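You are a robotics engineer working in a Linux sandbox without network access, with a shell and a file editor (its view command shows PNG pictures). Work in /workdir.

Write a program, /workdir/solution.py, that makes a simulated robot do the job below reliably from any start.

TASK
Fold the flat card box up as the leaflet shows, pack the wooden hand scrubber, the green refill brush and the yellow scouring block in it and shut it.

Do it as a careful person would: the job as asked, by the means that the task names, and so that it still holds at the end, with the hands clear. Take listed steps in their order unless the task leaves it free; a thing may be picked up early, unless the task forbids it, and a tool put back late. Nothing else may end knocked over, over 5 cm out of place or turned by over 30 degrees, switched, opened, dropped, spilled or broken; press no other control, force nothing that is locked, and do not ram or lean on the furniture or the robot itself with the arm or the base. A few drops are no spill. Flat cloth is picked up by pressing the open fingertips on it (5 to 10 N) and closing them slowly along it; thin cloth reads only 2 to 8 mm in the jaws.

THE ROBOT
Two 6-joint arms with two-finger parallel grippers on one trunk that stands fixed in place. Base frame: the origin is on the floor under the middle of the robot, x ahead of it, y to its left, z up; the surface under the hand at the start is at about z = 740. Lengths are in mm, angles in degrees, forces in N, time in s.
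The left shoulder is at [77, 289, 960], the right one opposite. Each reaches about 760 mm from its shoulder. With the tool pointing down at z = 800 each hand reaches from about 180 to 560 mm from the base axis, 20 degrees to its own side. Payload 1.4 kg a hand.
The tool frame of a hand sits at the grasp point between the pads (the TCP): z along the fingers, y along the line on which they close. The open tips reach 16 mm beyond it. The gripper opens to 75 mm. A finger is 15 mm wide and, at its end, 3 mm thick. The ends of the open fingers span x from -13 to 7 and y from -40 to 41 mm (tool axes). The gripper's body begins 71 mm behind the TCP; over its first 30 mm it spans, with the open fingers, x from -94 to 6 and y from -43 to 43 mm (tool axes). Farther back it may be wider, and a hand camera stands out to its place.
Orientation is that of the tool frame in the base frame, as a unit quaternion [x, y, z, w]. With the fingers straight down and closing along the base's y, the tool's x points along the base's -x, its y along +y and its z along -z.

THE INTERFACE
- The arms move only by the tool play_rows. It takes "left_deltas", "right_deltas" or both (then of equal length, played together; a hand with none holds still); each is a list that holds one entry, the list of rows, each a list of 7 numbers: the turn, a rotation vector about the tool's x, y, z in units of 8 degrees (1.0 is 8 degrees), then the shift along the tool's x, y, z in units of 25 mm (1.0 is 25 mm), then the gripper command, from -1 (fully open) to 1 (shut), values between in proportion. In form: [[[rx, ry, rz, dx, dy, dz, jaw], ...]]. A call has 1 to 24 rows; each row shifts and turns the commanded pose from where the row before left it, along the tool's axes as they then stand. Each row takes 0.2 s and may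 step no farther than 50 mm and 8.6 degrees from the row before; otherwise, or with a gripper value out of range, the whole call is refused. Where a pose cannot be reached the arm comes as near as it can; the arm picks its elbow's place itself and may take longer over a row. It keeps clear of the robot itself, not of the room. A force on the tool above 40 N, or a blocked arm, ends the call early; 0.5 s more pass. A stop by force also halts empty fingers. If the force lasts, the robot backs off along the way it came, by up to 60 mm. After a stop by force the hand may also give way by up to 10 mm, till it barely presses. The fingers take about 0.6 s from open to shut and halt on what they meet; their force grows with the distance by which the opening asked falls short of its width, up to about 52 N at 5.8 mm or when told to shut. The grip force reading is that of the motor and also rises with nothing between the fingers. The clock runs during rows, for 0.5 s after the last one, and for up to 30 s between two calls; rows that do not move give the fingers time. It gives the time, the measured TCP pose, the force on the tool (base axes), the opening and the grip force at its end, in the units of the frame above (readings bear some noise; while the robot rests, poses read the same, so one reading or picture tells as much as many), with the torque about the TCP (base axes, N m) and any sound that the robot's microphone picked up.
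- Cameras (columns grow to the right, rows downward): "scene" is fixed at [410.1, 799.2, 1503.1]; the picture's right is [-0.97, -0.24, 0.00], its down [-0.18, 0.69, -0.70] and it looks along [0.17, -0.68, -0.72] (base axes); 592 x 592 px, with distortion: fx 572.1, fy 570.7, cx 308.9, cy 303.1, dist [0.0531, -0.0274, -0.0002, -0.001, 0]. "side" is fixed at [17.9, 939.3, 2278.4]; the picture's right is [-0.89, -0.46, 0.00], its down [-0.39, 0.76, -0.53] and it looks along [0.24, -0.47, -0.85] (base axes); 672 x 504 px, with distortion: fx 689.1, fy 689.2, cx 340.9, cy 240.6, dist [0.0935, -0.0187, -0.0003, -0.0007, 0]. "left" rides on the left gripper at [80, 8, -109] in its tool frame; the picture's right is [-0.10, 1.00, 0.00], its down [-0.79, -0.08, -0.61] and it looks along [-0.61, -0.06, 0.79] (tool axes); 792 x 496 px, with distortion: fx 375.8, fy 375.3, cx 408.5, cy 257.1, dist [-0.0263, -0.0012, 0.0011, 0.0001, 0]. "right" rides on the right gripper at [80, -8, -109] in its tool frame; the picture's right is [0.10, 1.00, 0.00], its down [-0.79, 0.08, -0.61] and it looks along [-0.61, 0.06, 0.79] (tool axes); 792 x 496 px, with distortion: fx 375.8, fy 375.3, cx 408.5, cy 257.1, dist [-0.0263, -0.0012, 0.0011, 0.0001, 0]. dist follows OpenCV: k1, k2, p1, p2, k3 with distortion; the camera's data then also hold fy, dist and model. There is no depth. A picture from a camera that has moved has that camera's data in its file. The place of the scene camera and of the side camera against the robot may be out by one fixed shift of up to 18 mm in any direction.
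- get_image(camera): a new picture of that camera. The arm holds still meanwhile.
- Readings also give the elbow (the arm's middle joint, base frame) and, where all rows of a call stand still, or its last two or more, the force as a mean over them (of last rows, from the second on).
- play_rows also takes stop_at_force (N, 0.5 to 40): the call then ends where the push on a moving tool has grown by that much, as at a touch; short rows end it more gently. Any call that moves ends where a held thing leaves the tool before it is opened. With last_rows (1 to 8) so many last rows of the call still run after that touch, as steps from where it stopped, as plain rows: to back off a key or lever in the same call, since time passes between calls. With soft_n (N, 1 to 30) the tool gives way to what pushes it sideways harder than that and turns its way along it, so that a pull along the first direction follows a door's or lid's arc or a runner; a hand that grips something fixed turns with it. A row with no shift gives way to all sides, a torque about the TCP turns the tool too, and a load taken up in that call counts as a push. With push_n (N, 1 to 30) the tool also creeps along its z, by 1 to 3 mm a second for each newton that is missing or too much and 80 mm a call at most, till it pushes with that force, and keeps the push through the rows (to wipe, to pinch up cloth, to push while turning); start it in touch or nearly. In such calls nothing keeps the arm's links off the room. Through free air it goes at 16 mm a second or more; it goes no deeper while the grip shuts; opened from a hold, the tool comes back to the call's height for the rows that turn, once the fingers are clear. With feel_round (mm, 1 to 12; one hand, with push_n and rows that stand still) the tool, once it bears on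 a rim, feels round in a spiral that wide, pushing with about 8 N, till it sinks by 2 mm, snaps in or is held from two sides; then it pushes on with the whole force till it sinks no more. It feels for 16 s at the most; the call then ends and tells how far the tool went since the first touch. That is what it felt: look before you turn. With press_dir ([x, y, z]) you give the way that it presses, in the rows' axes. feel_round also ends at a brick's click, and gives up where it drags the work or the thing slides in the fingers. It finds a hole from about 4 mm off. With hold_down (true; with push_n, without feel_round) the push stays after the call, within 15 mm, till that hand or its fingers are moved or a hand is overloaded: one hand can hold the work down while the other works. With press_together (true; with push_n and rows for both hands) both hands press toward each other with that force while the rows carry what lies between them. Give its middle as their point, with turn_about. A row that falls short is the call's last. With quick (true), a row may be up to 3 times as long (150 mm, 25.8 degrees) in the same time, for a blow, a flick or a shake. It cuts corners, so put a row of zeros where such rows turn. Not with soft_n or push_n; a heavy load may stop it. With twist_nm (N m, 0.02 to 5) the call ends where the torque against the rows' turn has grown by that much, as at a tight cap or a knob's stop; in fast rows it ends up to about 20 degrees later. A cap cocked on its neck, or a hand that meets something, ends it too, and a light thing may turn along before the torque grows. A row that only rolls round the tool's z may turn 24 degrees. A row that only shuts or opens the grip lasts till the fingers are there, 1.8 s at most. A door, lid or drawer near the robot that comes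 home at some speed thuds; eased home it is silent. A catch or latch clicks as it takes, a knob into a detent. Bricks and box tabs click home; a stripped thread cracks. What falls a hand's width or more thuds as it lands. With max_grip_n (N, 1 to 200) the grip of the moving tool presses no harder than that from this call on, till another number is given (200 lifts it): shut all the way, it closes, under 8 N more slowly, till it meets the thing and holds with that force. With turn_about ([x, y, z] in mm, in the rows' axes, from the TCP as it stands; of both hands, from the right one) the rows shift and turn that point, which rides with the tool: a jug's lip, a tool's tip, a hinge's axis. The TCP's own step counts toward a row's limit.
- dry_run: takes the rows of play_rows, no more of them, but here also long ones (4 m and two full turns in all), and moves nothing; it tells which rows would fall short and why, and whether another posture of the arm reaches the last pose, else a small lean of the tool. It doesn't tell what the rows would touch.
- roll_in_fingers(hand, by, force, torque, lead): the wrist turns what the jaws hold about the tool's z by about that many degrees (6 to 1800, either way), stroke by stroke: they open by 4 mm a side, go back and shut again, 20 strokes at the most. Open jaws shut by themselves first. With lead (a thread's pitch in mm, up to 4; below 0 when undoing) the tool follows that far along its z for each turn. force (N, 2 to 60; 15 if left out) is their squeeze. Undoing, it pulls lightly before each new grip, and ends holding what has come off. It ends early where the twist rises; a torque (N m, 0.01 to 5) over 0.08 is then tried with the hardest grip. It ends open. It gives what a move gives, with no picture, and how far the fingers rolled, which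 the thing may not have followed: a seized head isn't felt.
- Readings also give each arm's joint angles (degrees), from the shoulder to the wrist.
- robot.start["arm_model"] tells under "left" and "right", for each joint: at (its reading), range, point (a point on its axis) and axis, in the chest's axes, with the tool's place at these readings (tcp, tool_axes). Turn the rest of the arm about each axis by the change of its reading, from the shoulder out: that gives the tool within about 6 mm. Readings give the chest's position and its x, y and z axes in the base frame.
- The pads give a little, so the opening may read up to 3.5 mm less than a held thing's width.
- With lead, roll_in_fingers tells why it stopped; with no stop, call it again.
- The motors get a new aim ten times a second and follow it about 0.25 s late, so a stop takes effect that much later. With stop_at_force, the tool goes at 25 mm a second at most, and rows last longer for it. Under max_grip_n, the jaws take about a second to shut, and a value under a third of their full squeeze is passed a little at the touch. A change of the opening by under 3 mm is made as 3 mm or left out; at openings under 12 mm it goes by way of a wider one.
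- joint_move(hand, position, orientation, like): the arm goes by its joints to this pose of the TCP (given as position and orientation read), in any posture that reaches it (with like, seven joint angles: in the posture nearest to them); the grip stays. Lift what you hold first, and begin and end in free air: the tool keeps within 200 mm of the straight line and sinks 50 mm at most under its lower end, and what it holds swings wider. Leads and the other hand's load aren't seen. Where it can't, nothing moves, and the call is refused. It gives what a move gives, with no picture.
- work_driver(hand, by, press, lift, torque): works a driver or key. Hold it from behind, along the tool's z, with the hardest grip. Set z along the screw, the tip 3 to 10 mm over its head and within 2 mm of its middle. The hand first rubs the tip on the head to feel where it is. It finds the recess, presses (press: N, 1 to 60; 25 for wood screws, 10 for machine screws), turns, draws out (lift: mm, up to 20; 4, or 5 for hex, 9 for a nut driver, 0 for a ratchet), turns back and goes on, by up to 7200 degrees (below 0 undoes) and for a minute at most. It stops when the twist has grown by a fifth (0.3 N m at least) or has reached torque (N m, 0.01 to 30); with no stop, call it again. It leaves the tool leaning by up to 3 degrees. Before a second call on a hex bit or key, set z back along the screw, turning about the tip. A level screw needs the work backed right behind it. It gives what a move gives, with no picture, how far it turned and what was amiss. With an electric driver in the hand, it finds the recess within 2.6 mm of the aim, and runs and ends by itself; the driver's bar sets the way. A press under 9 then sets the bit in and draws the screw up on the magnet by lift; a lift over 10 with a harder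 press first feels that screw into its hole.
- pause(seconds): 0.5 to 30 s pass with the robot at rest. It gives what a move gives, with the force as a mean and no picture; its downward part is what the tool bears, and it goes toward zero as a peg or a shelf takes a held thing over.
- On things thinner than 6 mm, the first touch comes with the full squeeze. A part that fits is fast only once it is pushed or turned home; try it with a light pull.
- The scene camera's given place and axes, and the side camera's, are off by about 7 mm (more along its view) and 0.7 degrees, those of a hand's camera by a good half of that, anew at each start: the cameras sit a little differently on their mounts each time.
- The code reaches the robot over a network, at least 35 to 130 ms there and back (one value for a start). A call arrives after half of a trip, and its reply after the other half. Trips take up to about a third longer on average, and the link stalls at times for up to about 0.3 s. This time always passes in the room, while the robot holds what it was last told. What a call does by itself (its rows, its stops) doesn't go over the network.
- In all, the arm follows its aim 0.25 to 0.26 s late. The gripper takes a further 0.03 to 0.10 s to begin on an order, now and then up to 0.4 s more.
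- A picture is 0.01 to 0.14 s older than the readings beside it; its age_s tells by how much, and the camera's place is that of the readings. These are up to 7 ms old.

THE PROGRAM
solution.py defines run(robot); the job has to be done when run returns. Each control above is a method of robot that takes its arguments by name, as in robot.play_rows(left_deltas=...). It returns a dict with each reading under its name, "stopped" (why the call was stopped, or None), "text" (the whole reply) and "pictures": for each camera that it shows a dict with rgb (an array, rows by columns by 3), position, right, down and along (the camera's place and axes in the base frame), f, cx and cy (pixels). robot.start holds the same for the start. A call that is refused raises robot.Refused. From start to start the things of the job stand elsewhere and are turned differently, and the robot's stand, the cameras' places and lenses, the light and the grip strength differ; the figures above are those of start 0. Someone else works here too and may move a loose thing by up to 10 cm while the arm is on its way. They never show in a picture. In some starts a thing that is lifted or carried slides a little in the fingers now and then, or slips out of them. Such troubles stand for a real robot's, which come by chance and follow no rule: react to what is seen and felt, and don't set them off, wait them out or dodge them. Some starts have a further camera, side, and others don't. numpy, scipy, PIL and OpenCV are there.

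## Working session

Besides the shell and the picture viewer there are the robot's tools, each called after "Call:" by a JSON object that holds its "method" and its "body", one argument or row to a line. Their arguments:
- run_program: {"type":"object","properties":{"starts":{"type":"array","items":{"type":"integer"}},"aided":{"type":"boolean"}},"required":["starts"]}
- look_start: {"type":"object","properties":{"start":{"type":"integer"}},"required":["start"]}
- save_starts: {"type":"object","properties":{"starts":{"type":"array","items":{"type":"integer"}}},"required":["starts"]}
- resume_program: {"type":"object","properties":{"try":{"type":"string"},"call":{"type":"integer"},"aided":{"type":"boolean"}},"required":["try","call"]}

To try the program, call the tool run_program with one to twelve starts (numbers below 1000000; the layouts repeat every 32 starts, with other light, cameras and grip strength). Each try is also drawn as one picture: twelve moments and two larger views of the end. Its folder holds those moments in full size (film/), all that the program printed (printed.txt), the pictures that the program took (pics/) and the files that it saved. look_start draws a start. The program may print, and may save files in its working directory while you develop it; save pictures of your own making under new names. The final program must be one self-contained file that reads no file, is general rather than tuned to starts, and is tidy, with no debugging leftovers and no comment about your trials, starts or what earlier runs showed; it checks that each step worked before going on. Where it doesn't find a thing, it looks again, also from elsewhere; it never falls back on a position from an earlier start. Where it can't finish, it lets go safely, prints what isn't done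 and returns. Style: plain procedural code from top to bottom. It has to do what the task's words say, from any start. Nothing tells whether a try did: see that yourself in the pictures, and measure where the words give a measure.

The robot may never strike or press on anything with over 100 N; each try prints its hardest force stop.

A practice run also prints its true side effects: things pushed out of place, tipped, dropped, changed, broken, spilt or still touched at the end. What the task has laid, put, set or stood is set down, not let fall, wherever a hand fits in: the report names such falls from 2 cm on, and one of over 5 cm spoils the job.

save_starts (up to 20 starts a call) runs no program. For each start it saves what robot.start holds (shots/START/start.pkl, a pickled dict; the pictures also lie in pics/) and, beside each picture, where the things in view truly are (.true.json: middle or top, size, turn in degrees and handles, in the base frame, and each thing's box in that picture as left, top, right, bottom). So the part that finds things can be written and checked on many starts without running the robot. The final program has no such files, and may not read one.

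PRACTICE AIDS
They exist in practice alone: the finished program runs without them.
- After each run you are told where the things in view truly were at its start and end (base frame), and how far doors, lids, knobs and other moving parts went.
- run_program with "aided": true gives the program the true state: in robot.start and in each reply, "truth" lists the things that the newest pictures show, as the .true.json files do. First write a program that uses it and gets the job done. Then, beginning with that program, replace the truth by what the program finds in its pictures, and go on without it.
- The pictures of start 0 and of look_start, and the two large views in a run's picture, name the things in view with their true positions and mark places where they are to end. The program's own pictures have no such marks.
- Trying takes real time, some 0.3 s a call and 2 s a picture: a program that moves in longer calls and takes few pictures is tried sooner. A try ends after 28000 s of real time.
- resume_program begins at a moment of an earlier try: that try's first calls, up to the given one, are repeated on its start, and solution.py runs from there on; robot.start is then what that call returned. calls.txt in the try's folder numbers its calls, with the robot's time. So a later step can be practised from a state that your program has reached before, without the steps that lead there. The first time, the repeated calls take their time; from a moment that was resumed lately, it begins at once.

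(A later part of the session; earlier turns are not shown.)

```bash
cd /workdir/dev; cat a_geom.py b_move.py
```

```text
import cv2
import numpy as np
from scipy.ndimage import binary_closing, binary_fill_holes, binary_opening, distance_transform_edt, map_coordinates
from scipy.optimize import least_squares
from scipy.spatial.transform import Rotation

HANDS = ('left', 'right')
SIDE = {'left': 1, 'right': -1}
OTHER = {'left': 'right', 'right': 'left'}
TABLE = 740.
S = {}  # what is known so far: the robot, each hand, the box


class Setback(Exception):
    """A step did not work."""


# ---------------------------------------------------------------- poses (4 x 4, any batch shape)

def vec(*parts):
    return np.stack(np.broadcast_arrays(*[np.asarray(p, float) for p in parts]), -1)


def shift(t):
    t = np.asarray(t, float)
    T = np.zeros(t.shape[:-1] + (4, 4)) + np.eye(4)
    T[..., :3, 3] = t
    return T


def turn(v):
    """Rotation by a rotation vector in degrees."""
    v = np.radians(v)
    T = shift(0 * v)
    T[..., :3, :3] = Rotation.from_rotvec(v.reshape(-1, 3)).as_matrix().reshape(v.shape + (3,))
    return T


def turn_of(T):
    return np.degrees(Rotation.from_matrix(T[:3, :3]).as_rotvec())


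def axis_turn(i, j, angle):
    a = np.radians(angle)
    T = np.zeros(np.shape(a) + (4, 4)) + np.eye(4)
    T[..., i, i] = T[..., j, j] = np.cos(a)
    T[..., j, i] = np.sin(a)
    T[..., i, j] = -np.sin(a)
    return T


def rx(angle):
    return axis_turn(1, 2, angle)


def ry(angle):
    return axis_turn(2, 0, angle)


def rz(angle):
    return axis_turn(0, 1, angle)


def inv(T):
    return np.linalg.inv(T)


def apply(T, X):
    """Carries the points X (n x 3, or one) by T."""
    X = np.asarray(X, float)
    t = T[..., :3, 3] if X.ndim == 1 else T[..., None, :3, 3]
    return X @ np.swapaxes(T[..., :3, :3], -1, -2) + t


def between(A, B, t):
    t = np.asarray(t, float)[..., None]
    return shift(t * (B - A)[:3, 3]) @ A @ turn(t * turn_of(inv(A) @ B))


def nudge(x, about):
    return shift(x[:3] + about) @ turn(x[3:6]) @ shift(-about)


def norm(v):
    return np.linalg.norm(v, axis=-1)


def cosd(a):
    return np.cos(np.radians(a))


def sind(a):
    return np.sin(np.radians(a))


def atand(y, x):
    return np.degrees(np.arctan2(y, x))


def wrap(a):
    return (a + 180) % 360 - 180


def first(items):
    return items[0]


def join(*groups):
    return [np.concatenate(parts) for parts in zip(*groups)]


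def leaning(P):
    """Tool orientations from rows of (lean toward x, lean toward y, roll): where the wrist goes."""
    return turn(vec(-P[..., 1], P[..., 0], 0)) @ rz(P[..., 2]) @ DOWN


def backed(T, distance):
    return T @ shift([0, 0, -distance])


DOWN = ry(180)


# ---------------------------------------------------------------- the arm

LIMITS = np.array([[-148, 173], [-88, 118], [25, 175], [-88, 88], [2, 178], [-118, 118]], float)
UPPER, FORE, WRIST, TOOL = 264., np.array([245., 0, 60]), 74., np.array([44., 0, 166.25])
FRICTION = np.array([.42, 1.3, .9, .85, .85, .65])  # degrees of lag at which a joint starts to move
STIFFNESS = np.radians([80, 80, 80, 10, 10, 10]) * 1000  # N mm a degree
FLEX = .1  # share of a load's deflection that the links add to the motors'
TIP = np.array([1.3, 0, 15.5])  # between the fingertips, tool frame


def shoulder(h):
    return np.array([60., 300 * SIDE[h], 960])


def links(h, q):
    """Frames of the six joints and of the TCP."""
    s, q = SIDE[h], np.moveaxis(np.asarray(q, float), -1, 0)
    F = [shift(shoulder(h)) @ rz(-s * q[0])]
    F.append(F[-1] @ shift([20, 0, 0]) @ ry(q[1]))
    F.append(F[-1] @ shift([0, 0, UPPER]) @ ry(q[2] - 90))
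    F.append(F[-1] @ shift(FORE) @ ry(q[3] - 90))
    F.append(F[-1] @ shift([0, 0, -WRIST]) @ rx(s * (q[4] - 90)))
    F.append(F[-1] @ rz(s * q[5]))
    return F + [F[-1] @ DOWN @ shift(TOOL)]


def fk(h, q):
    return links(h, q)[6]


def jacobian(h, q, point):
    """Shift (mm) and turn of a point of the tool for each radian of each joint."""
    F, s = links(h, q), SIDE[h]
    axes = [f[..., :3, i] * k for f, i, k in zip(F, (2, 1, 1, 1, 0, 2), (-s, 1, 1, 1, s, s))]
    shifts = [np.cross(axis, apply(F[6], point) - f[..., :3, 3]) for f, axis in zip(F, axes)]
    return np.concatenate([np.stack(shifts, -1), np.stack(axes, -1)], -2)


def ik(h, T):
    s, w = SIDE[h], apply(T, -TOOL) - shoulder(h)
    heading = atand(w[..., 1], w[..., 0])
    L = rz(-heading) @ T
    roll = np.degrees(np.arcsin(np.clip(L[..., 1, 2], -1, 1)))
    pitch = atand(-L[..., 0, 2], -L[..., 2, 2])
    out = norm(w[..., :2]) - 20 + WRIST * sind(pitch)
    up = w[..., 2] + WRIST * cosd(pitch)
    d, fore = np.hypot(out, up), norm(FORE)
    q2 = atand(out, up) - np.degrees(np.arccos(np.clip((UPPER**2 + d * d - fore**2) / (2 * UPPER * d), -1, 1)))
    elbow = np.degrees(np.arccos(np.clip((UPPER**2 + fore**2 - d * d) / (2 * UPPER * fore), -1, 1)))
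    q3 = 180 + atand(FORE[2], FORE[0]) - elbow - np.maximum(d - UPPER - fore, 0)
    M = rx(-roll) @ ry(-pitch) @ L @ DOWN
    return vec(-s * heading, q2, q3, pitch + 180 - q2 - q3, 90 + s * roll, s * atand(M[..., 1, 0], M[..., 0, 0]))


def margin(q):
    return np.minimum(q - LIMITS[:, 0], LIMITS[:, 1] - q).min(-1)


def true_pose(h, q=None, cal=None):
    """Where the TCP really is. cal holds the joints' offsets and the shifts of shoulder and tool."""
    cal = S[h]['cal'] if cal is None else cal
    q = S[h]['q'] - FLEX * S[h]['load'] if q is None else q
    return shift(cal[6:9]) @ fk(h, q + cal[:6]) @ shift(cal[9:])


def joints(h, T):
    cal = S[h]['cal']
    return ik(h, shift(-cal[6:9]) @ T @ shift(-cal[9:])) - cal[:6]


# ---------------------------------------------------------------- moving

def read_pose(h):
    T = shift(S['reply'][h + '_position'])
    T[:3, :3] = Rotation.from_quat(S['reply'][h + '_orientation']).as_matrix()
    return T


def listen(reply):
    S['clicks'] += str(reply.get('heard')).count('click')


def read(reply):
    """Takes in a reply; the pose reading refines the rounded joint angles."""
    S['reply'] = reply
    listen(reply)
    for h in HANDS:
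        q = np.delete(reply[h + '_joint angles'], 2)
        T, T0 = read_pose(h), fk(h, q)
        miss = np.r_[(T - T0)[:3, 3], np.radians(turn_of(T @ inv(T0)))]
        weight = np.repeat([10, 1000], 3)
        A = np.vstack([np.radians(jacobian(h, q, np.zeros(3))) * weight[:, None], np.eye(6) * 30])
        S[h]['q'] = q + np.linalg.lstsq(A, np.r_[miss * weight, np.zeros(6)], rcond=None)[0]


def relax(h):
    """Commands the pose in which the arm stands: after a stop its last command is unknown."""
    hand, reply = S[h], S['reply']
    hand['command'], hand['load'] = hand['q'].copy(), np.zeros(6)
    try:
        read(S['robot'].joint_move(hand=h, position=list(reply[h + '_position']),
                                   orientation=list(reply[h + '_orientation']), like=list(reply[h + '_joint angles'])))
    except S['robot'].Refused:
        debug('REFUSED')
        read(S['robot'].pause(seconds=.5))


def send(h, commands, gaps=None, insist=True, **options):
    """Plays joint commands, one a row (more where the step is long), with the openings in mm."""
    hand, rows, path = S[h], [], [S[h]['command']]
    for i, q in enumerate(commands):
        q = np.clip(q, LIMITS[:, 0] + [1, 1, -9, 1, 1, 1], LIMITS[:, 1] - 1)
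        step = inv(fk(h, path[-1])) @ fk(h, q)
        n = int(max(norm(step[:3, 3]) / 42, norm(turn_of(step)) / 7.5)) + 1
        path += list(np.linspace(path[-1], q, n + 1)[1:])
        if gaps is not None:
            hand['gap'] = float(gaps[min(i, len(gaps) - 1)])
        T = fk(h, path[-n - 1:])
        for step in inv(T[:-1]) @ T[1:]:
            rows.append(np.r_[turn_of(step) / 8, step[:3, 3] / 25, 1 - hand['gap'] / 37.5].tolist())
    for i in range(0, len(rows), 24):
        hand['command'] = path[min(i + 24, len(rows))]
        read(S['robot'].play_rows(**{h + '_deltas': [rows[i:i + 24]]}, **options))
        debug_reply()
        stopped, text = S['reply']['stopped'], S['reply']['text']
        if stopped or 'out of reach' in text:
            harmless = insist and ('held thing' in stopped if stopped else 'from this posture' in text)
            for arm in (OTHER[h], h):
                wanted, load = S[arm]['command'], S[arm]['load']
                relax(arm)
                if harmless:
                    send(arm, [wanted] * 2, insist=False)
                    S[arm]['load'] = load
            if not harmless:
                raise Setback(f'the {h} arm was held up')


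def load_for(h, q, force, point=TIP):
    """The joints' deflection with which a point of the tool pushes with this force."""
    return (np.asarray(force, float)[..., None] * jacobian(h, q, point)[..., :3, :]).sum(-2) / STIFFNESS


def follow(h, path, gaps=None, load=0., tail=2):
    """Runs through joint positions, with the lag of friction and of a load added in advance."""
    hand, commands = S[h], []
    last = hand['q'] - FLEX * hand['load']
    drag = np.clip((hand['command'] - hand['q'] - hand['load']) / FRICTION, -1, 1)
    loads = np.broadcast_to(load, np.shape(path))
    for q, load in zip(path, loads):
        drag = np.clip(drag + (q - last) / .15 + (load - hand['load']) / FRICTION, -1, 1)
        commands.append(q + FRICTION * drag + (1 + FLEX) * load)
        last, hand['load'] = q, load
    send(h, commands + commands[-1:] * tail, gaps)


def settle(h, q):
    """Takes out what is left of the lag, in free air."""
    hand = S[h]
    for _ in range(4):
        if norm(apply(fk(h, q), TIP) - apply(fk(h, hand['q']), TIP)) < 1.2:
            break
        miss, lag = q - hand['q'], hand['command'] - hand['q']
        command = np.where(lag * np.sign(miss) > .75 * FRICTION, hand['command'] + .9 * miss,
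                           q + .85 * FRICTION * np.sign(miss))
        send(h, [np.where(np.abs(miss) < .08, hand['command'], command)] * 2)


def line(h, T, step=15):
    A = true_pose(h)
    n = int(max(norm((T - A)[:3, 3]) / step, norm(turn_of(inv(A) @ T)) / 6)) + 1
    return joints(h, between(A, T, np.arange(1, n + 1) / n))


def go(h, T, step=15, gap=None, force=(0, 0, 0), point=TIP, exact=False):
    """Moves along a straight line; a force builds up on the way, an earlier one fades."""
    path = line(h, T, step)
    load = np.linspace(S[h]['load'], load_for(h, path[-1], force, point), len(path) + 1)[1:]
    follow(h, path, None if gap is None else [gap], load)
    if exact:
        settle(h, path[-1])


def split_load(h, q, load, point):
    """A load as a force at this point of the tool, and what that leaves over."""
    force = np.linalg.lstsq(load_for(h, q, np.eye(3), point).T, load, rcond=None)[0]
    return force, np.clip(load - load_for(h, q, force, point), -2, 2)


def lag(h, q, point):
    """How far a point of the tool is from where these joint angles would put it."""
    miss = apply(fk(h, q), point) - apply(fk(h, S[h]['q'] - FLEX * S[h]['load']), point)
    if norm(miss) > 30:
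        raise Setback(f'the {h} hand is far off its path')
    return miss


def push(h, poses, ways, force, gaps=None, most=12., point=TIP):
    """Moves through poses while pushing along these ways. Gives the force that the lag at the end calls for."""
    path = joints(h, poses)
    loads = load_for(h, path, ways, point)
    follow(h, path, gaps, force * loads, tail=1)
    give = ways[-1] @ jacobian(h, path[-1], point)[:3] @ np.radians(loads[-1])
    force = np.clip(force + .8 * lag(h, path[-1], point) @ ways[-1] / give, 0, most)
    follow(h, path[-1:], None, force * loads[-1], tail=1)
    return force


def servo(h, poses, gaps=None, most=12., gain=.8, point=TIP):
    """Moves through poses against a load, which is learnt from the lag and kept under most (N)."""
    path = joints(h, poses)
    force, rest = split_load(h, S[h]['q'], S[h]['load'], point)
    follow(h, path, gaps, load_for(h, path, force, point) + rest, tail=1)
    lag(h, path[-1], point)
    force, rest = split_load(h, path[-1], (1 + gain * FLEX) * S[h]['load'] + gain * (path[-1] - S[h]['q']), point)
    follow(h, path[-1:], None, load_for(h, path[-1], force * min(1, most / (norm(force) + 1e-6)), point) + rest, tail=1)
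    return norm(force)


def set_gap(h, gap, grip=200):
    send(h, [S[h]['command']] * 5, [gap], max_grip_n=grip)


def opening(h):
    return S['reply'][h + '_finger_gap']
```

```bash
cd /workdir/dev; cat c_model.py
```

```text
# ---------------------------------------------------------------- the box
# The blank's frame has its origin under the middle of the base, y toward the lid and z up. A panel has a parent,
# the direction in which it leaves its crease, the crease's distance and an outline. A state of the box gives its
# place (x, y, yaw), how far it is tipped onto its back and each panel's angle; the values may be arrays.

CARD = 3.
PLACE = ('x', 'y', 'yaw')
UP = np.array([0, 0, 1.])


def mirrored(half):
    return half + [(-x, y) for x, y in half[::-1]]


PANELS = {
    'base': (None, (0, 0), 0, mirrored([(96.5, -76.6), (96.5, 76.4)])),
    'front wall': ('base', (0, -1), 76.6, mirrored([(97, -129.8), (97, -76.6)])),
    'wall top': ('front wall', (0, -1), 129.8, mirrored([(94.5, -136.6), (94.5, -129.8)])),
    'inner wall': ('wall top', (0, -1), 136.6, mirrored([(93, -187.3), (94.3, -136.6)])),
    'back wall': ('base', (0, 1), 76.4, mirrored([(97, 76.4), (97, 129.3)])),
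    'lid': ('back wall', (0, 1), 129.3, mirrored([(92, 129.3), (92, 272.2)])),
    'lid flap': ('lid', (0, 1), 272.2, mirrored([(88, 272.2), (77, 317)])),
}
for hand_name in HANDS:
    sx = -SIDE[hand_name]
    for part, parent, way, crease, outline in (
            ('side', 'base', (sx, 0), 96.5, [(96.5, -74), (150, -74), (150, 74), (96.5, 74)]),
            ('front ear', hand_name + ' side', (0, -1), 73.2,
             [(100, -132), (139.5, -132), (148, -112.5), (148, -73.2), (100, -73.2)]),
            ('back ear', hand_name + ' side', (0, 1), 73.2,
             [(100, 73.2), (148, 73.2), (148, 112.5), (139.5, 132), (100, 132)]),
            ('lid wing', 'lid', (sx, 0), 92,
             [(92, 132), (103, 137), (115, 147), (126, 160), (133, 172), (137, 185), (137, 248), (92, 265)])):
        PANELS[hand_name + ' ' + part] = (parent, way, crease, [(sx * x, y) for x, y in outline[::sx]])

SIDES, EARS, WINGS = ([name for name in PANELS if name.endswith(kind)] for kind in ('side', 'ear', 'wing'))

# On the flat blank: x out along the panel, y along its crease, z up.
CREASES = {name: rz(atand(dy, dx)) @ shift([distance, 0, CARD / 2]) for name, (_, (dx, dy), distance, _) in PANELS.items()}


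def state(changes):
    return {**S['box'], **changes}


def stages(changes, at):
    """The states at these places along a chain of changes; place 0 is the present state."""
    chain = [S['box']]
    for change in changes:
        chain.append({**chain[-1], **change})
    return {key: np.interp(at, np.arange(len(chain)), [box[key] for box in chain]) for key in S['box']}


def blank_pose(box=None):
    box = box or S['box']
    return shift(vec(box['x'], box['y'], TABLE)) @ rz(box['yaw'])


def folded(name, angle):
    return CREASES[name] @ ry(-np.asarray(angle, float)) @ inv(CREASES[name])


def panel_poses(box=None):
    """For each panel, what carries it from the flat blank to its place in the robot's frame."""
    box = box or S['box']
    poses = {'base': blank_pose(box) @ folded('back wall', -box['tip'])}
    for name, (parent, *_) in PANELS.items():
        if parent:
            poses[name] = poses[parent] @ folded(name, box[name])
    return poses


def plane(name, box=None):
    """The crease frame of a panel, turned with the panel."""
    return panel_poses(box)[name] @ CREASES[name]


def hinge(name):
    """The crease frame of a panel as it would be with the panel unfolded."""
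    return plane(name, state({name: 0}))


def face(name, box, radius, along=0., off=0.):
    """The point at a distance off from the outer face of a panel."""
    return (plane(name, box) @ shift(vec(radius, along, -CARD / 2 - np.asarray(off, float))))[..., :3, 3]


def lying():
    return [name for name, T in panel_poses().items() if T[2, 2] > .99 and T[2, 3] < TABLE + 15]


# ---------------------------------------------------------------- clearance (the arm as a set of balls)

FINGER_SECTIONS = [(15.5, -4.2, 6.8, 2.4), (-13, -26, 8.6, 7), (-29, -38.5, 9, 12), (-47, -62, 10, 19),
                   (-64, -94, 10, 27)]  # z, least x, most x, thickness
GRID = vec(*np.mgrid[100:1001:5, -600:751:5], TABLE)  # places on the table
TIP_BALLS = 18  # the first balls are those of the fingers' ends


def finger_section(z):
    sections = np.array(FINGER_SECTIONS[::-1])
    return [np.interp(z, sections[:, 0], sections[:, i]) for i in (1, 2, 3)]


def tool_balls(h):
    """Rows of middle, radius and the way in which the ball moves as the jaws open."""
    balls = []
    for z, n in ((12, 3), (0, 3), (-13, 3), (-28, 3), (-45, 4), (-63, 5)):
        x0, x1, thick = finger_section(z)
        r = thick / 2 + .5
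        balls += [(x, s * thick / 2, z, r, s) for x in np.linspace(x0 + r, x1 - r, n) for s in (1, -1)]
    balls += [(x, y, -87, 18, 0) for x in (-78, -44, -10) for y in (-27, 0, 27)]
    balls += [(-44, 0, z, 31, 0) for z in (-115, -145, -175)]
    balls += [(x, 0, -120, 8, 0) for x in (0, 20, 40, 60)] + [(87, 8 * SIDE[h], -117, 18, 0)]
    return np.array(balls)


TOOL_BALLS = {h: tool_balls(h) for h in HANDS}
LINK_BALLS = [(4, np.array([(64, 0, 0, 37)])), (3, np.array([(0, 0, 0, 44)])),
              (2, np.array([(0, 0, 0, 50)] + [(x, 0, 60, 38) for x in (40, 90, 140, 190)])),
              (1, np.array([(0, 0, z, 42) for z in (70, 135, 200)]))]


def arm_balls(h, q, gap):
    """Middles and radii."""
    F, tool = links(h, q + S[h]['cal'][:6]), TOOL_BALLS[h]
    middles = [apply(F[6], tool[:, :3] + vec(0, np.multiply.outer(gap, tool[:, 4]) / 2, 0))]
    middles += [apply(F[i], balls[:, :3]) for i, balls in LINK_BALLS]
    return np.concatenate(middles, -2) + S[h]['cal'][6:9], np.concatenate([tool[:, 3]] + [b[:, 3] for _, b in LINK_BALLS])


def box_distance(points, box=None, skip=()):
    least = np.full(points.shape[:-1], 1e6)
    for name, T in panel_poses(box).items():
        if name not in skip:
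            outline = np.array(PANELS[name][3])
            X = apply(inv(T), points)
            X -= np.clip(X, np.r_[outline.min(0), 0], np.r_[outline.max(0), CARD])
            least = np.minimum(least, np.einsum('...i,...i', X, X))
    return np.sqrt(least)


def body_distance(points):
    """To the plate that carries the arms, and to the trunk below it."""
    plate = np.hypot(np.maximum(points[..., 0] - 196, 0), np.maximum(np.abs(points[..., 2] - 853) - 45, 0))
    return np.minimum(plate, np.hypot(np.maximum(norm(points[..., :2]) - 120, 0), np.maximum(points[..., 2] - 853, 0)))


def cell_of(points):
    return (points[..., :2] - GRID[0, 0, :2]) / 5


def room_distance(points):
    """To the robot's body and to what stands on the table."""
    i, j = np.moveaxis(np.clip(cell_of(points) + .5, 0, np.array(GRID.shape[:2]) - 1).astype(int), -1, 0)
    least = body_distance(points)
    for height, beside in S['clutter']:
        least = np.minimum(least, np.hypot(beside[i, j], np.maximum(points[..., 2] - TABLE - height, 0)))
    return least


def arm_distance(points, balls):
    middles, radii = balls
    squared = (points**2).sum(-1)[..., None] - 2 * points @ middles.T + (middles**2).sum(-1)
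    return (np.sqrt(np.maximum(squared, 0)) - radii).min(-1)


def other_arm(h):
    return arm_balls(OTHER[h], S[OTHER[h]]['q'], opening(OTHER[h]))


def clearance(h, q, gap, box=None, other=None, skip=(), tips=True):
    """Least distance of the arm from box, room and other arm. With tips False the fingers' ends may touch box and
    table, and with 'tray' among what to skip they may go in among the things there."""
    middles, radii = arm_balls(h, q, gap)
    near, room = np.minimum(box_distance(middles, box, skip), middles[..., 2] - TABLE), room_distance(middles)
    near[..., :0 if tips else TIP_BALLS] = room[..., :TIP_BALLS * ('tray' in skip)] = 1e3
    apart = arm_distance(middles, other) - 12 if other else 1e3
    return (np.minimum(np.minimum(near, room), apart) - radii).min(-1)


RIM = {name: np.array([(*X, 0) for a, b in zip(outline, np.roll(outline, 1, 0))
                       for X in np.linspace(a, b, int(norm(b - a) / 40) + 1, endpoint=False)])
       for name, (*_, outline) in PANELS.items()}


def box_middle(box=None):
    """The centre of mass."""
    areas = {name: cv2.contourArea(np.float32(outline)) for name, (*_, outline) in PANELS.items()}
    return sum(areas[name] * apply(T, RIM[name].mean(0)) for name, T in panel_poses(box).items()) / sum(areas.values())


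def box_room(box):
    """How far the box is from anything in the room, and from tipping over the table's edge."""
    rooms = [room_distance(apply(T, RIM[name])).min(-1) for name, T in panel_poses(box).items()]
    return np.min(rooms + [box_middle(box)[..., 0] - S['edge'] - 30], 0)


def search(score, low, high):
    """The best set of parameters within bounds, and its score; score takes many sets at once."""
    rng = np.random.default_rng(0)
    low, high = np.array(low, float), np.array(high, float)
    X = rng.uniform(low, high, (400, len(low)))
    for spread in (.2, .12, .08, .05, .03, .02):
        best = X[np.argsort(-score(X))[:8]]
        X = np.vstack([best, np.clip(np.repeat(best, 12, 0) + rng.normal(0, spread, (96, len(low))) * (high - low),
                                     low, high)])
    scores = score(X)
    return X[scores.argmax()], scores.max()


def merit(q, clear, wanted=12):
    """0 where the joints and the clearance leave enough to spare, about -1 where they leave nothing."""
    return np.minimum(margin(q) / 10 - 1, 0) + np.minimum(clear / wanted - 1, 0)


def stand_off(h, T, distance):
    """The pose so far back along the fingers; at the edge of its reach the hand tilts about the fingertips."""
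    def poses(P):
        return backed(T, distance) @ shift(TIP) @ turn(P) @ shift(-TIP)

    if margin(joints(h, backed(T, distance))) > 4:
        return backed(T, distance)
    return poses(search(lambda P: np.minimum(margin(joints(h, poses(P))), 4) - norm(P) / 5, [-25] * 3, [25] * 3)[0])


def back_off(h, distance):
    go(h, stand_off(h, true_pose(h), distance))


PARKED = np.array([-30, 0, 95, 70, 90, 0.])


def travel(h, goal, gap=None):
    """Takes the arm through free air to these joint angles, by a detour where need be."""
    middles, radii = arm_balls(h, goal, 75)
    if 'holds' not in S[OTHER[h]] and (arm_distance(middles, other_arm(h)) - radii).min() < 45:
        park(OTHER[h])
    start, other = S[h]['q'], other_arm(h)
    gaps = {opening(h), opening(h) if gap is None else gap}
    rng = np.random.default_rng(0)

    def clear(q):
        return np.min([clearance(h, q, g, other=other) for g in gaps], 0)

    t = np.linspace(0, 1, 25)[:, None]
    wanted = np.minimum(np.minimum(clear(start) - 2 + 150 * t[:, 0], clear(goal) - 2 + 150 * t[::-1, 0]), 25)
    routes = [np.broadcast_to(start, (25, 6)) + t * (goal - start)]
    for size in (4, 8, 16, 30, 45):
        if (clear(routes[0]) >= wanted).all():
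            break
        bends = rng.normal(0, size, (2, 60, 1, 6))
        tries = routes[0] + 6 * t * (1 - t) * (bends[0] * t + bends[1] * (1 - t))
        tries = np.concatenate([routes[0][None], np.clip(tries, LIMITS[:, 0] + 2, LIMITS[:, 1] - 2)])
        length = norm(np.diff(tries, axis=1)).sum(1)
        routes = tries[np.argsort(length / 100 - np.minimum(clear(tries) - wanted, 0).min(1))]
    if (clear(routes[0]) - wanted).min() < -8:
        debug('TRAVEL tight', h, (clear(routes[0]) - wanted).min())
    route = routes[0]
    along = np.r_[0, np.cumsum(np.abs(np.diff(route, axis=0)).max(1) + 1e-6)]
    n = int(along[-1] / 5) + 3
    at = along[-1] * (.6 * np.arange(1, n + 1) / n + .4 * sind(90 * np.arange(1, n + 1) / n)**2)
    follow(h, vec(*[np.interp(at, along, joint) for joint in route.T]), None if gap is None else [gap])


def park(h):
    if np.abs(S[h]['q'] - PARKED).max() > 4:
        travel(h, PARKED)
```

```bash
cd /workdir/dev; sed -n 1,290p d_fold.py
```

```text
# ---------------------------------------------------------------- planning a stroke, holding the card down

GOOD, POOR = -1., -2.  # values of a plan: good enough as the box lies, and not to be tried


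def plan_stroke(h, poses, gaps, boxes, low, high, cost, skip=(), other=None):
    """The best parameters of a stroke. poses(P) gives the tool's pose at each of the box's states."""
    def score(P):
        T = poses(P[:, None])
        q = joints(h, T)
        jumps = np.abs(np.diff(q, axis=1)).max((1, 2)) > 120
        return (merit(q, clearance(h, q, gaps, boxes, other, skip, False), 5).min(1) - cost(P) - 3 * jumps
                + merit(joints(h, backed(T[:, [0, -1]], 50)), 99).min(1) / 2)

    return search(score, low, high)


def swept_balls(h, poses, gap, force=(0, 0, 0)):
    """The room that an arm takes in these poses, and where it is commanded to be to push with this force."""
    q = joints(h, poses).reshape(-1, 6)
    middles, radii = arm_balls(h, np.vstack([q, q + load_for(h, q, force)]), gap)
    return middles.reshape(-1, 3), np.tile(radii, len(middles))


def off_table(points):
    return np.maximum(S['edge'] + 15 - points[..., 0], 0) / 10


def plan_hold(h, other, boxes, low, high, aim=(0, 0), height=CARD):
    """A pose over the blank in which the shut fingertips press down, clear of the other arm and of the panels."""
    touched = lying() if height == CARD else FRONT

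    def poses(P):
        return shift(vec(P[..., 3], P[..., 4], height)) @ leaning(P) @ shift(-TIP)

    def score(P):
        T = blank_pose() @ poses(P)
        q = joints(h, T)
        every = np.repeat(q[:, None], np.broadcast(*boxes.values()).size, 1)
        tips = np.repeat(apply(T, TIP)[:, None, None], every.shape[1], 1)
        clear = np.minimum(clearance(h, every, 0, boxes, tips=False), box_distance(tips, boxes, touched)[..., 0] - 6).min(1)
        pressed = q + load_for(h, q, -24 * UP)
        strain = np.maximum(np.abs(pressed - q).max(1) / 14 - 1, 0)
        middles, radii = arm_balls(h, np.array([q, pressed]), 0)
        clear = np.minimum(clear, (body_distance(middles) - radii).min((0, 2)) + 5)
        apart = (arm_distance(middles, other) - radii).min((0, 2))
        J = np.swapaxes(jacobian(h, q, TIP), -1, -2)
        friction = norm(norm(np.linalg.pinv(J)[:, :3] * STIFFNESS * FRICTION))
        return (merit(q, np.minimum(clear, apart / 2)) + merit(joints(h, backed(T, 70)), 99) + merit(pressed, 99) / 2
                - friction / 25 + .25 - strain + np.minimum(apart / 60 - 1, 0) / 3 - off_table(apply(T, TIP))
                - (norm(P[:, :2]) / 100)**2 - (norm(P[:, 3:] - aim) / 300)**2)

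    best, value = search(score, (-50, -50, -180, *low), (50, 50, 180, *high))
    return poses(best), value


def hold(h, spot, against=(0, 0, 0), force=20):
    approach(h, blank_pose() @ spot, 70, 0)
    S[h]['holds'] = T = blank_pose() @ spot
    go(h, backed(T, 6), exact=True)
    q = joints(h, T)
    load = load_for(h, q, -force * UP)
    felt = np.linalg.solve(jacobian(h, q, TIP).T, STIFFNESS * (load + np.clip(load, -FRICTION, FRICTION)))[:3]
    go(h, T, step=2, force=-force * min(1, 25 / norm(felt), 14 / np.abs(load).max()) * UP)
    if norm(against):
        follow(h, [q], load=S[h]['load'] + load_for(h, q, against))
    hand, share = S[h], min(1, 28 / norm(S['reply'][h + '_wrist_force']))
    send(h, [hand['q'] + share * (hand['command'] - hand['q'])] * 2)
    show('holds', h)


def let_go(h):
    T = S[h].pop('holds')
    go(h, shift(4 * UP) @ T, step=2)
    go(h, stand_off(h, T, 70))


def ease_off(h, poses, gaps=None):
    follow(h, joints(h, poses), gaps, np.linspace(S[h]['load'], 0, len(poses) + 1)[1:])


def pusher(name, points, tilt, lean, flip, reach):
    """Poses in which the jaws close across a panel's crease and a fingertip is at the points. The wrist tilts
    outward and leans along the crease; reach is the fingertip's distance outward from the middle of the jaws."""
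    out, sign = outward(name), np.where(flip > 0, 1, -1)
    R = rz(atand(out[1], out[0])) @ ry(tilt) @ rx(lean) @ rz(-90 * sign) @ DOWN
    return shift(points) @ R @ shift(-TIP - vec(0, sign * reach, 0))


def outward(name):
    return (blank_pose() @ CREASES[name])[:3, 0]


def bear(h, T, finger, out, push):
    """Sets a fingertip on the table outside its place in pose T and pushes it inward. Gives the table's felt height."""
    go(h, shift(5 * out + 5 * UP) @ T, exact=True)
    q = joints(h, shift(5 * out - 1.5 * UP) @ T)
    follow(h, [q], load=load_for(h, q, -3 * UP, finger))
    felt = shift((apply(true_pose(h), finger) - apply(T, finger)) * UP)
    show('table', h, finger)
    q = joints(h, felt @ T)
    follow(h, [q, q], load=load_for(h, q, -push * out - [[2], [1]] * UP, finger), tail=1)
    show('bears', h, finger)
    return felt


def pry(h, name, P, edge, pushes):
    """Raises a flat panel's edge along these points: the outer finger bears on it and takes it along by friction."""
    out = outward(name)
    poses = pusher(name, edge, P[0], P[1], P[2], 37.5)
    finger = TIP + [0, 37.5 * np.sign(out @ poses[0][:3, 1]), 0]
    travel(h, joints(h, shift(5 * out + 35 * UP) @ poses[0]), 75)
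    poses = bear(h, poses[0], finger, out, pushes[0]) @ poses
    q = joints(h, np.concatenate([poses[1:], shift(np.outer([0, 10, 20, 30], out)) @ poses[-1]]))
    follow(h, q, load=load_for(h, q, -np.r_[pushes[1:], pushes[-1] / 2, 0, 0, 0][:, None] * out, finger))
    show('pried', h, finger, h)


# ---------------------------------------------------------------- the sides and the lid's wings

FLAPS = {}  # width, middle of the straight edge, room along it, where the other hand may hold
for hand_name in HANDS:
    near, far = sorted((-55 * SIDE[hand_name], 15 * SIDE[hand_name]))
    FLAPS[hand_name + ' side'] = 53.5, 0, 25, (near, -55), (far, 55), (0, 0)
    FLAPS[hand_name + ' lid wing'] = 45, -212 * SIDE[hand_name], 12, (near, 165), (far, 255), (0, 212)


def side_poses(name, P, a):
    """The parameters: tilt while prying, lean, which finger, place along the crease, tilt while pushing."""
    points = face(name, state({name: a}), FLAPS[name][0] + np.interp(a, [0, 45], [-4, -12.5]), P[..., 3], .5)
    points[..., 2] = np.maximum(points[..., 2], TABLE + 1.5)
    return pusher(name, points, P[..., 4], P[..., 1], P[..., 2], 17)


def first_angle(name):
    """Where the finger starts behind a panel: on the table, unless the panel stands well up."""
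    return S['box'][name] - 22 if S['box'][name] > 35 else 0


def plan_side(h, name, goal):
    width, middle, room, *holding = FLAPS[name]
    a = np.array([0, 40, first_angle(name), 90, goal])
    used = np.arange(2 if a[2] else 0, 5)

    def poses(P):
        edge = face(name, state({name: a[:2]}), width, P[..., 3])
        prying = pusher(name, edge, P[..., 0], P[..., 1], P[..., 2], 37.5)
        return np.concatenate([prying, side_poses(name, P, a[2:])], -3)[..., used, :, :]

    def cost(P):
        beside = face(name, state({name: 0}), width + 5, P[:, 3])
        return (((P - [8, 0, 0, middle, 38]) / [30, 50, 99, 100, 50])**2).sum(1) + off_table(beside) * (not a[2])

    P, value = plan_stroke(h, poses, np.where(used < 2, 75, 34), state({name: a[used]}), (6, -15, -1, middle - room, 25),
                           (16, 15, 1, middle + room, 45), cost)
    out = outward(name)
    work = swept_balls(h, poses(P)[-2:], 34, -5 * out - 6 * UP)
    if not a[2]:
        work = join(work, swept_balls(h, poses(P)[:2], 75, -12 * out))
    spot, held = plan_hold(OTHER[h], work, state({name: a[2:]}), *holding) if value > POOR else (None, 0)
    return value + held, h, P, spot


def pushed_angle(name, T, gap):
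    """The angle to which the fingertips, at pose T, push a panel from its outer face; gap's sign picks the finger."""
    X = apply(inv(hinge(name)) @ T, [(x, gap / 2 + y * np.sign(gap), 15.5) for x in (-4.2, 6.8) for y in (0, 2.4)])
    return ((atand(X[:, 2], X[:, 0]) + 90) % 360 - 90 + atand(CARD / 2, norm(X[:, ::2]))).max()


def fold_side(name, goal, h, P, spot):
    """Gets a finger under the panel and pushes it over to the goal, from where it springs back."""
    finger, out, aim, felt = TIP + [0, 17 * np.sign(P[2]), 0], outward(name), first_angle(name), np.eye(4)
    hold(OTHER[h], spot, 2.5 * out)
    approach(h, side_poses(name, P, aim), 55, 34)
    ears = [ear for ear in EARS if PANELS[ear][0] == name and S['box'][ear] < 5]
    S['unsure'] = [([name], ANGLES)] + [(ears, np.arange(-36, 1, 4))] * bool(ears)
    if S['box'][name] < 6:
        pry(h, name, P, face(name, state({name: np.linspace(0, 44, 8)}), FLAPS[name][0], P[3]), np.full(8, 10.))
    if aim:
        go(h, side_poses(name, P, aim), exact=True)
    else:
        start = shift(4 * out) @ side_poses(name, P, 0)
        travel(h, joints(h, shift(15 * out + 25 * UP) @ start), 34)
        felt = bear(h, start, finger, out, 5)
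    force = 3
    for _ in range(16):
        aim = pushed_angle(name, inv(felt) @ true_pose(h), 2 * finger[1])
        debug(' [%.0f %.1fN r%.0f]' % (aim, force, norm(apply(inv(hinge(name)) @ inv(felt) @ true_pose(h), finger)[::2])), end='')
        if aim > goal - 2:
            break
        a = aim + min(goal - aim, 18) * np.array([1, 2, 3]) / 3
        ways = plane(name, state({name: a + np.interp(a, [0, 45], [40, 0])}))[:, :3, 2]
        force = push(h, felt @ side_poses(name, P, a), ways, force, most=12 if goal > 100 else 5, point=finger)
    show('over', h, finger, h)
    ease_off(h, side_poses(name, P, np.linspace(aim, min(aim, 90) - 20, 9)))
    set_gap(h, 60)
    back_off(h, 50)
    S['box'].update(dict.fromkeys(ears, -14))
    let_go(OTHER[h])


# ---------------------------------------------------------------- the ears

def ear_poses(name, P, a):
    """The shut fingertips go round low down. The parameters are the tool's leans and roll, at 0 and at 155."""
    low = apply(inv(CREASES[name]) @ CREASES[PANELS[name][0]], [6, 0, 0])[1]
    points = face(name, state({name: a}), 47, low, 4)
    points[..., 2] = TABLE + 8
    late = np.clip(np.asarray(a) / 155, 0, 1)[..., None]
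    return shift(points) @ leaning(P[..., :3] * (1 - late) + (P[..., 3:] + P[..., :3] * [0, 0, 1]) * late) @ shift(-TIP)


def plan_ear(h, name, goal):
    """The fingers must meet the ear at its lower edge: higher up they would push the side over instead."""
    a = np.array([-30, 0, 30, 55, 110, goal - 5])
    planes = plane(name, state({name: a, PANELS[name][0]: 88}))
    x0, x1, thick = finger_section(-29)
    corners = [(x, y, -29) for x in (x0, x1) for y in (-thick, thick)]

    def cost(P):
        spare = -apply(inv(planes) @ ear_poses(name, P[:, None], a), corners)[..., 2].max(2)
        return np.maximum([4, 11, 10, 5, -8, -2] - spare, 0).max(1) / 10 + ((P / [120, 120, 999, 90, 90, 400])**2).sum(1)

    P, value = plan_stroke(h, lambda P: ear_poses(name, P, a), 0, None, (-45, -45, -180, -40, -40, -120),
                           (45, 45, 180, 40, 40, 120), cost, [name])
    work = swept_balls(h, ear_poses(name, P, a), 0, 4 * planes[:, :3, 2])
    spot, held = plan_hold(OTHER[h], work, state({name: a[1::2]}), (-70, -120), (70, 160)) if value > POOR else (None, 0)
    return value + held, h, P, spot


def fold_ear(name, goal, h, P, spot):
    a = np.linspace(S['box'][name] - 20, goal, 31)
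    hold(OTHER[h], spot)
    approach(h, ear_poses(name, P, a[0]), 60, 0)
    S['unsure'] = [([PANELS[name][0]], ANGLES[14:25]), ([name], np.arange(-32, 113, 4))]
    path, ways, force = ear_poses(name, P, a), plane(name, state({name: a + 10}))[:, :3, 2], 0
    go(h, path[0], exact=True)
    for i in range(1, 31, 5):
        force = push(h, path[i:i + 5], ways[i:i + 5], force, most=6)
        debug(' [%.0f %.1fN]' % (a[i + 4], force), end='')
    show('over', h, TIP, h)
    ease_off(h, ear_poses(name, P, np.linspace(goal, 60, 14)))
    back_off(h, 60)
    S['box'][name] = 85
    let_go(OTHER[h])


# ---------------------------------------------------------------- the front wall

ROLL = np.array([  # front wall, both creases of its top, fingertip from the inner wall's crease, tilt, opening
    (0, 0, 42, 44, 0), (20, 6, 36, 44, 0), (45, 14, 32, 40, 0), (75, 14, 30, 35, 24), (90, 24, 31, 35, 52),
    (90, 55, 33, 42, 55), (90, 80, 35, 36, 53), (90, 105, 36, 25, 48), (90, 130, 37, 10, 38), (90, 150, 38, 0, 27)], float)
FRONT = ('front wall', 'wall top', 'inner wall')
SEATED = dict(zip(FRONT, (90, 84, 96)))


def roll_state(k):
    wall, top, radius, tilt, gap = [np.interp(k, np.arange(len(ROLL)), column) for column in ROLL.T]
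    wall = np.maximum(wall, S['box']['front wall'] - 8)
    top = np.maximum(top, S['box']['wall top'] + S['box']['inner wall'] + np.minimum(top, 16))
    return state(dict(zip(FRONT, (wall, top / 2, top / 2)))), radius, tilt, gap


def roll_poses(P, k):
    """The inner finger pushes the inner wall up and over, while the outer one comes to back the front wall.
    The parameters: tilt while prying, lean, which finger, place along the crease."""
    box, radius, tilt, gap = roll_state(k)
    points = face('inner wall', box, radius, P[..., 3], 1.5)
    points[..., 2] = np.maximum(points[..., 2], TABLE + 4)
    return pusher('front wall', points, tilt, P[..., 1], P[..., 2], -gap / 2)


def plan_front(h, name, _):
    k = np.array([0, 0, 2, 4, 6, 9])
    flat = state(dict.fromkeys(FRONT, np.zeros(1)))

    def poses(P):
        edge = face(name, flat, 110.7, P[..., 3])
        return np.concatenate([pusher(name, edge, P[..., 0], P[..., 1], P[..., 2], 37.5), roll_poses(P, k[1:])], -3)

    def cost(P):
        return (((P - [8, 0, 0, 0]) / [30, 40, 99, 60])**2).sum(1) + off_table(face(name, flat, 120, P[:, 3]))

    P, value = plan_stroke(h, poses, [75, *ROLL[k[1:], 4]], roll_state(k)[0], (6, -12, -1, -18), (16, 12, 1, 18), cost, FRONT)
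    work = swept_balls(h, poses(P), 50, -5 * outward(name) - 2 * UP)
    spot, held = plan_hold(OTHER[h], work, roll_state(k[1::2])[0], (-70, 0), (70, 55), (0, 15)) if value > POOR else (None, 0)
    return value + held, h, P, spot
```

```bash
cd /workdir/dev; sed -n 291,540p d_fold.py
```

```text
def fold_front(name, _, h, P, spot):
    """Raises the front wall, rolls the inner wall over it and seats the tabs."""
    hold(OTHER[h], spot)
    approach(h, roll_poses(P, 0), 70, 0)
    S['unsure'] = [(FRONT[:1], ANGLES[:25]), (FRONT[1:], ANGLES[:24])]
    if face('inner wall', S['box'], 50.7)[2] < TABLE + 9:
        a = np.linspace(0, 22, 13)
        pry(h, name, P, face('inner wall', state(dict.fromkeys(FRONT, a)), 50.7, P[3]), np.interp(a, [2, 10], [10, 8]))
    start = shift(15 * outward(name)) @ roll_poses(P, 0)
    go(h, stand_off(h, start, 50), gap=0)
    go(h, start, exact=True)
    go(h, roll_poses(P, 0), step=5)
    for k in range(len(ROLL) - 1):
        steps = k + np.arange(1, 7) / 6
        force = servo(h, roll_poses(P, steps), roll_state(steps)[3], most=9)
        show('k%d %.0fN gap %.0f' % (k + 1, force, opening(h)), h, TIP, h if k in (1, 8) else None)
    seat_tabs(h, pusher(name, face(name, state({name: 90}), 26, P[3], -5), 0, P[1], P[2], 0))
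    let_go(OTHER[h])


def seat_tabs(h, astride):
    """Squeezes the two walls together and strips them downward in a light grip, till the tabs are heard to click."""
    clicks = S['clicks']
    for _ in range(3):
        follow(h, joints(h, true_pose(h)[None]))
        set_gap(h, 0)
        show('squeezed gap %.1f' % opening(h), h, TIP, h)
        if opening(h) < 5:
            break
        set_gap(h, 0, 10)
        q = joints(h, true_pose(h))
        for force in (10, 20):
            follow(h, [q] * 4, load=load_for(h, q, -force * UP))
            show('strip %d gap %.1f' % (force, opening(h)), h)
        follow(h, joints(h, true_pose(h)[None]))
        if S['clicks'] >= clicks + 2:
            S['box'].update(SEATED, **dict.fromkeys(SIDES, 90))
            S.update(seated=True, unsure=[], loose=set())
            break
        set_gap(h, 0)
        set_gap(h, 22)
        go(h, astride, step=5)
    set_gap(h, 30)
    back_off(h, 65)


# ---------------------------------------------------------------- moving a panel, or the box, in a pinch

def pinch_poses(name, boxes, P):
    """The fingers on both faces of a panel. The parameters: the tips' distance from its crease, their place along
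    the crease, the tool's lean along it, and which way round the hand is."""
    return (plane(name, boxes) @ shift(vec(P[..., 0], P[..., 1], 0)) @ rz(P[..., 2] - 90) @ rx(90)
            @ rz(180 * (P[..., 3] > 0)) @ shift(-TIP))


def plan_pinch(h, name, changes, radius=30, room=45, lean=55):
    boxes = stages(changes, np.r_[0, np.linspace(0, len(changes), 3 * len(changes) + 1)])
    gaps = np.r_[40, np.full(3 * len(changes) + 1, 3)]
    P, value = plan_stroke(h, lambda P: pinch_poses(name, boxes, P), gaps, boxes, (radius, -room, -lean, -1),
                           (radius, room, lean, 1), lambda P: (P[:, 1] / 150)**2 + (P[:, 2] / 120)**2, [name])
    return value, h, name, P


def lead(h, name, P, changes):
    """Pinches a panel, takes it through these changes of the box and lets it go."""
    approach(h, pinch_poses(name, S['box'], P), 55, 40)
    go(h, pinch_poses(name, S['box'], P), exact=True)
    set_gap(h, 0)
    for change in changes:
        ends = pinch_poses(name, stages([change], [0, 1]), P)
        n = int(max(norm((ends[1] - ends[0])[:3, 3]) / 9, norm(turn_of(inv(ends[0]) @ ends[1])) / 3.5)) + 2
        boxes = stages([change], np.arange(1, n + 1) / n)
        for part in np.array_split(np.arange(n), n // 8 + 1):
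            if opening(h) < 1:
                raise Setback(f'the {name} is not between the fingers')
            force = servo(h, pinch_poses(name, boxes, P)[part], most=6, gain=.6)
            S['box'] = {key: values[part[-1]] for key, values in boxes.items()}
            debug(' [%.0fN %.1f]' % (force, opening(h)), end='')
    show('led', h)
    follow(h, joints(h, true_pose(h)[None]))
    set_gap(h, 30)
    back_off(h, 55)


def standing_sides():
    return [name for name in SIDES if S['box'][name] > 55]


def plan_carry(changes, hands=HANDS):
    return max((plan_pinch(h, name, changes) for h in hands for name in standing_sides()), key=first)


def carry(changes, h, name, P):
    park(OTHER[h])
    lead(h, name, P, changes)


def plan_upright(h, name, goal):
    return plan_pinch(h, name, [{name: goal}])


def set_upright(name, goal, *how):
    """Folding its ears leaves a side leaning outward."""
    S['unsure'] = [([name], ANGLES[14:25])]
    carry([{name: goal}], *how)


def placed(places):
    return state(dict(zip(PLACE, np.moveaxis(places, -1, 0))))


def route_to(goal):
    """The changes by which the box slides to this place, on a curve that keeps it clear."""
    start = np.array([S['box'][key] for key in PLACE])
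    way = np.r_[goal[:2] - start[:2], wrap(goal[2] - start[2])]

    def places(bulge, n):
        t = np.arange(1, n + 1)[:, None] / n
        return start + t * way + sind(180 * t) * bulge[..., None, :]

    def score(bulge):
        room = np.minimum(box_room(placed(places(bulge, 12))), 18)
        return room.min(1) + room.mean(1) - norm(bulge) / 25

    bulge, _ = search(score, (-120, -120, -30), (120, 160, 30))
    debug('  route', start, goal, bulge, box_room(placed(places(bulge, 12))).round())
    return [dict(zip(PLACE, place)) for place in places(bulge, 4 if norm(bulge) > 15 or abs(way[2]) > 40 else 2)]


def best_place(home, turns, judge, value):
    """The place near home that is judged best, or None if none beats the present one's value."""
    box, best, unit = S['box'], None, np.array([1, 2, .5])
    places = home + np.mgrid[-60:141:20, -60:201:20, -turns:turns + 1:8].reshape(3, -1).T
    places = places[box_room(placed(places)) > 12]
    for _ in range(10):
        if value > GOOD or not len(places):
            break
        place = places[norm((places - home) / unit).argmin()]
        places = places[norm((places - place) / unit) > 30]
        S['box'] = placed(place)
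        judged, S['box'] = judge(), box
        debug('  place', place, round(judged, 2))
        if judged > value + .1:
            best, value = place, judged
    return best


def drag(goal):
    """Presses the open fingertips on the flat blank and slides it, without turning it."""
    way = (goal - blank_pose()[:3, 3]) * [1, 1, 0]
    t = np.linspace(0, 1, int(norm(way) / 30) + 2)[:, None]

    def poses(P):
        return shift(t * way) @ blank_pose() @ shift(vec(P[..., 0], P[..., 1], CARD)) @ rz(P[..., 2]) @ DOWN @ shift(-TIP)

    P, value, h = max([(*plan_stroke(h, poses, 75, None, (-45, -40, -180), (45, 120, 180),
                                     lambda P: (norm(P[:, :2] - [0, 40]) / 150)**2), h) for h in HANDS], key=lambda plan: plan[1])
    debug('  drag', h, way, P, round(value, 2))
    if value < POOR:
        raise Setback('no hand can move the box from where it is')
    park(OTHER[h])
    approach(h, poses(P)[0], 70, 75)
    path, force = poses(P), -12 * UP
    go(h, backed(path[0], 5), exact=True)
    go(h, path[0], step=2, force=force)
    for T in [*path[1:], path[-1]]:
        q = line(h, T, 5)
        follow(h, q, load=load_for(h, q, force))
        force = force + .1 * (T - true_pose(h))[:3, 3] * [1, 1, 0]
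    slid = true_pose(h) - path[0]
    S['box'].update(x=S['box']['x'] + slid[0, 3], y=S['box']['y'] + slid[1, 3])
    go(h, true_pose(h))
    back_off(h, 70)
    look()


def relocate(home, judge, value):
    """Slides the box to where the next stroke can be made: by a side wall, with a new grip where one won't do."""
    if not standing_sides():
        goal = best_place((470, max(S['box']['y'], 130), S['box']['yaw']), 0, judge, value)
        return goal is not None and drag(goal)
    goal = best_place(home, 24, judge, value)
    changes = [] if goal is None else route_to(goal)
    while changes:
        plans = []
        for n in range(len(changes), 0, -1):
            plans.append((*plan_carry(changes[:n]), n))
            if plans[-1][0] > GOOD:
                break
        value, h, name, P, n = max(plans, key=first)
        debug('  carry', h, name, P, n, round(value, 2))
        if value < POOR:
            raise Setback('no hand can move the box from where it is')
        carry(changes[:n], h, name, P)
        changes = changes[n:]
        look()


# ---------------------------------------------------------------- the back wall and the lid's flap

TIPPING = [{'tip': 92, 'back wall': 92}, {'tip': 35, 'back wall': 35}]
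LID_UNSURE = [([name], ANGLES[:25]) for name in ('back wall', 'lid', 'lid flap')]
CREASING = [{'back wall': 45, 'lid': 25}, {'lid': 58}, {'back wall': 38, 'lid': 15, 'lid flap': 95}]
CREASED = {'back wall': 39, 'lid': 30, 'lid flap': 45}


def plan_tipping(h, *_):
    return plan_carry(TIPPING, [h])


def tip_tray(_, __, *how):
    """Folds the back wall by tipping the tray onto it; the lid stays flat on the table for its wings' sake."""
    S['unsure'] = [(['tip', 'back wall'], ANGLES[:15])]
    carry(TIPPING, *how)


def plan_lowering(h, *_):
    """The tray is laid down only where the lid can be shut."""
    value, *how = plan_carry([{'tip': 0}], [h])
    if value > POOR:
        box, S['box'] = S['box'], state({'tip': 0, **CREASED})
        value, S['box'] = min(value, max(plan_shut(h)[0] for h in HANDS)), box
    return value, *how


def lower_tray(_, __, *how):
    S['unsure'] = [(['tip'], np.array([0, S['box']['tip']]))]
    carry([{'tip': 0}], *how)


def plan_flap(h, name, _):
    value, _, _, P = plan_pinch(h, name, CREASING, 18, 30, 40)
    boxes = stages(CREASING, np.arange(0, 3.1, .5))
    work = swept_balls(h, pinch_poses(name, boxes, P), 20)
    spot, held = plan_hold(OTHER[h], work, boxes, (-50, -40), (50, 30)) if value > POOR else (None, 0)
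    return value + held, h, P, spot


def fold_flap(name, _, h, P, spot):
    """Creases lid and flap only so far that the flap will press on the inner wall and keep the lid shut."""
    hold(OTHER[h], spot)
    S['unsure'] = LID_UNSURE
    lead(h, name, P, CREASING + [{'back wall': 45, 'lid': 25, 'lid flap': 50}])
    S['box'].update(CREASED)
    let_go(OTHER[h])
```

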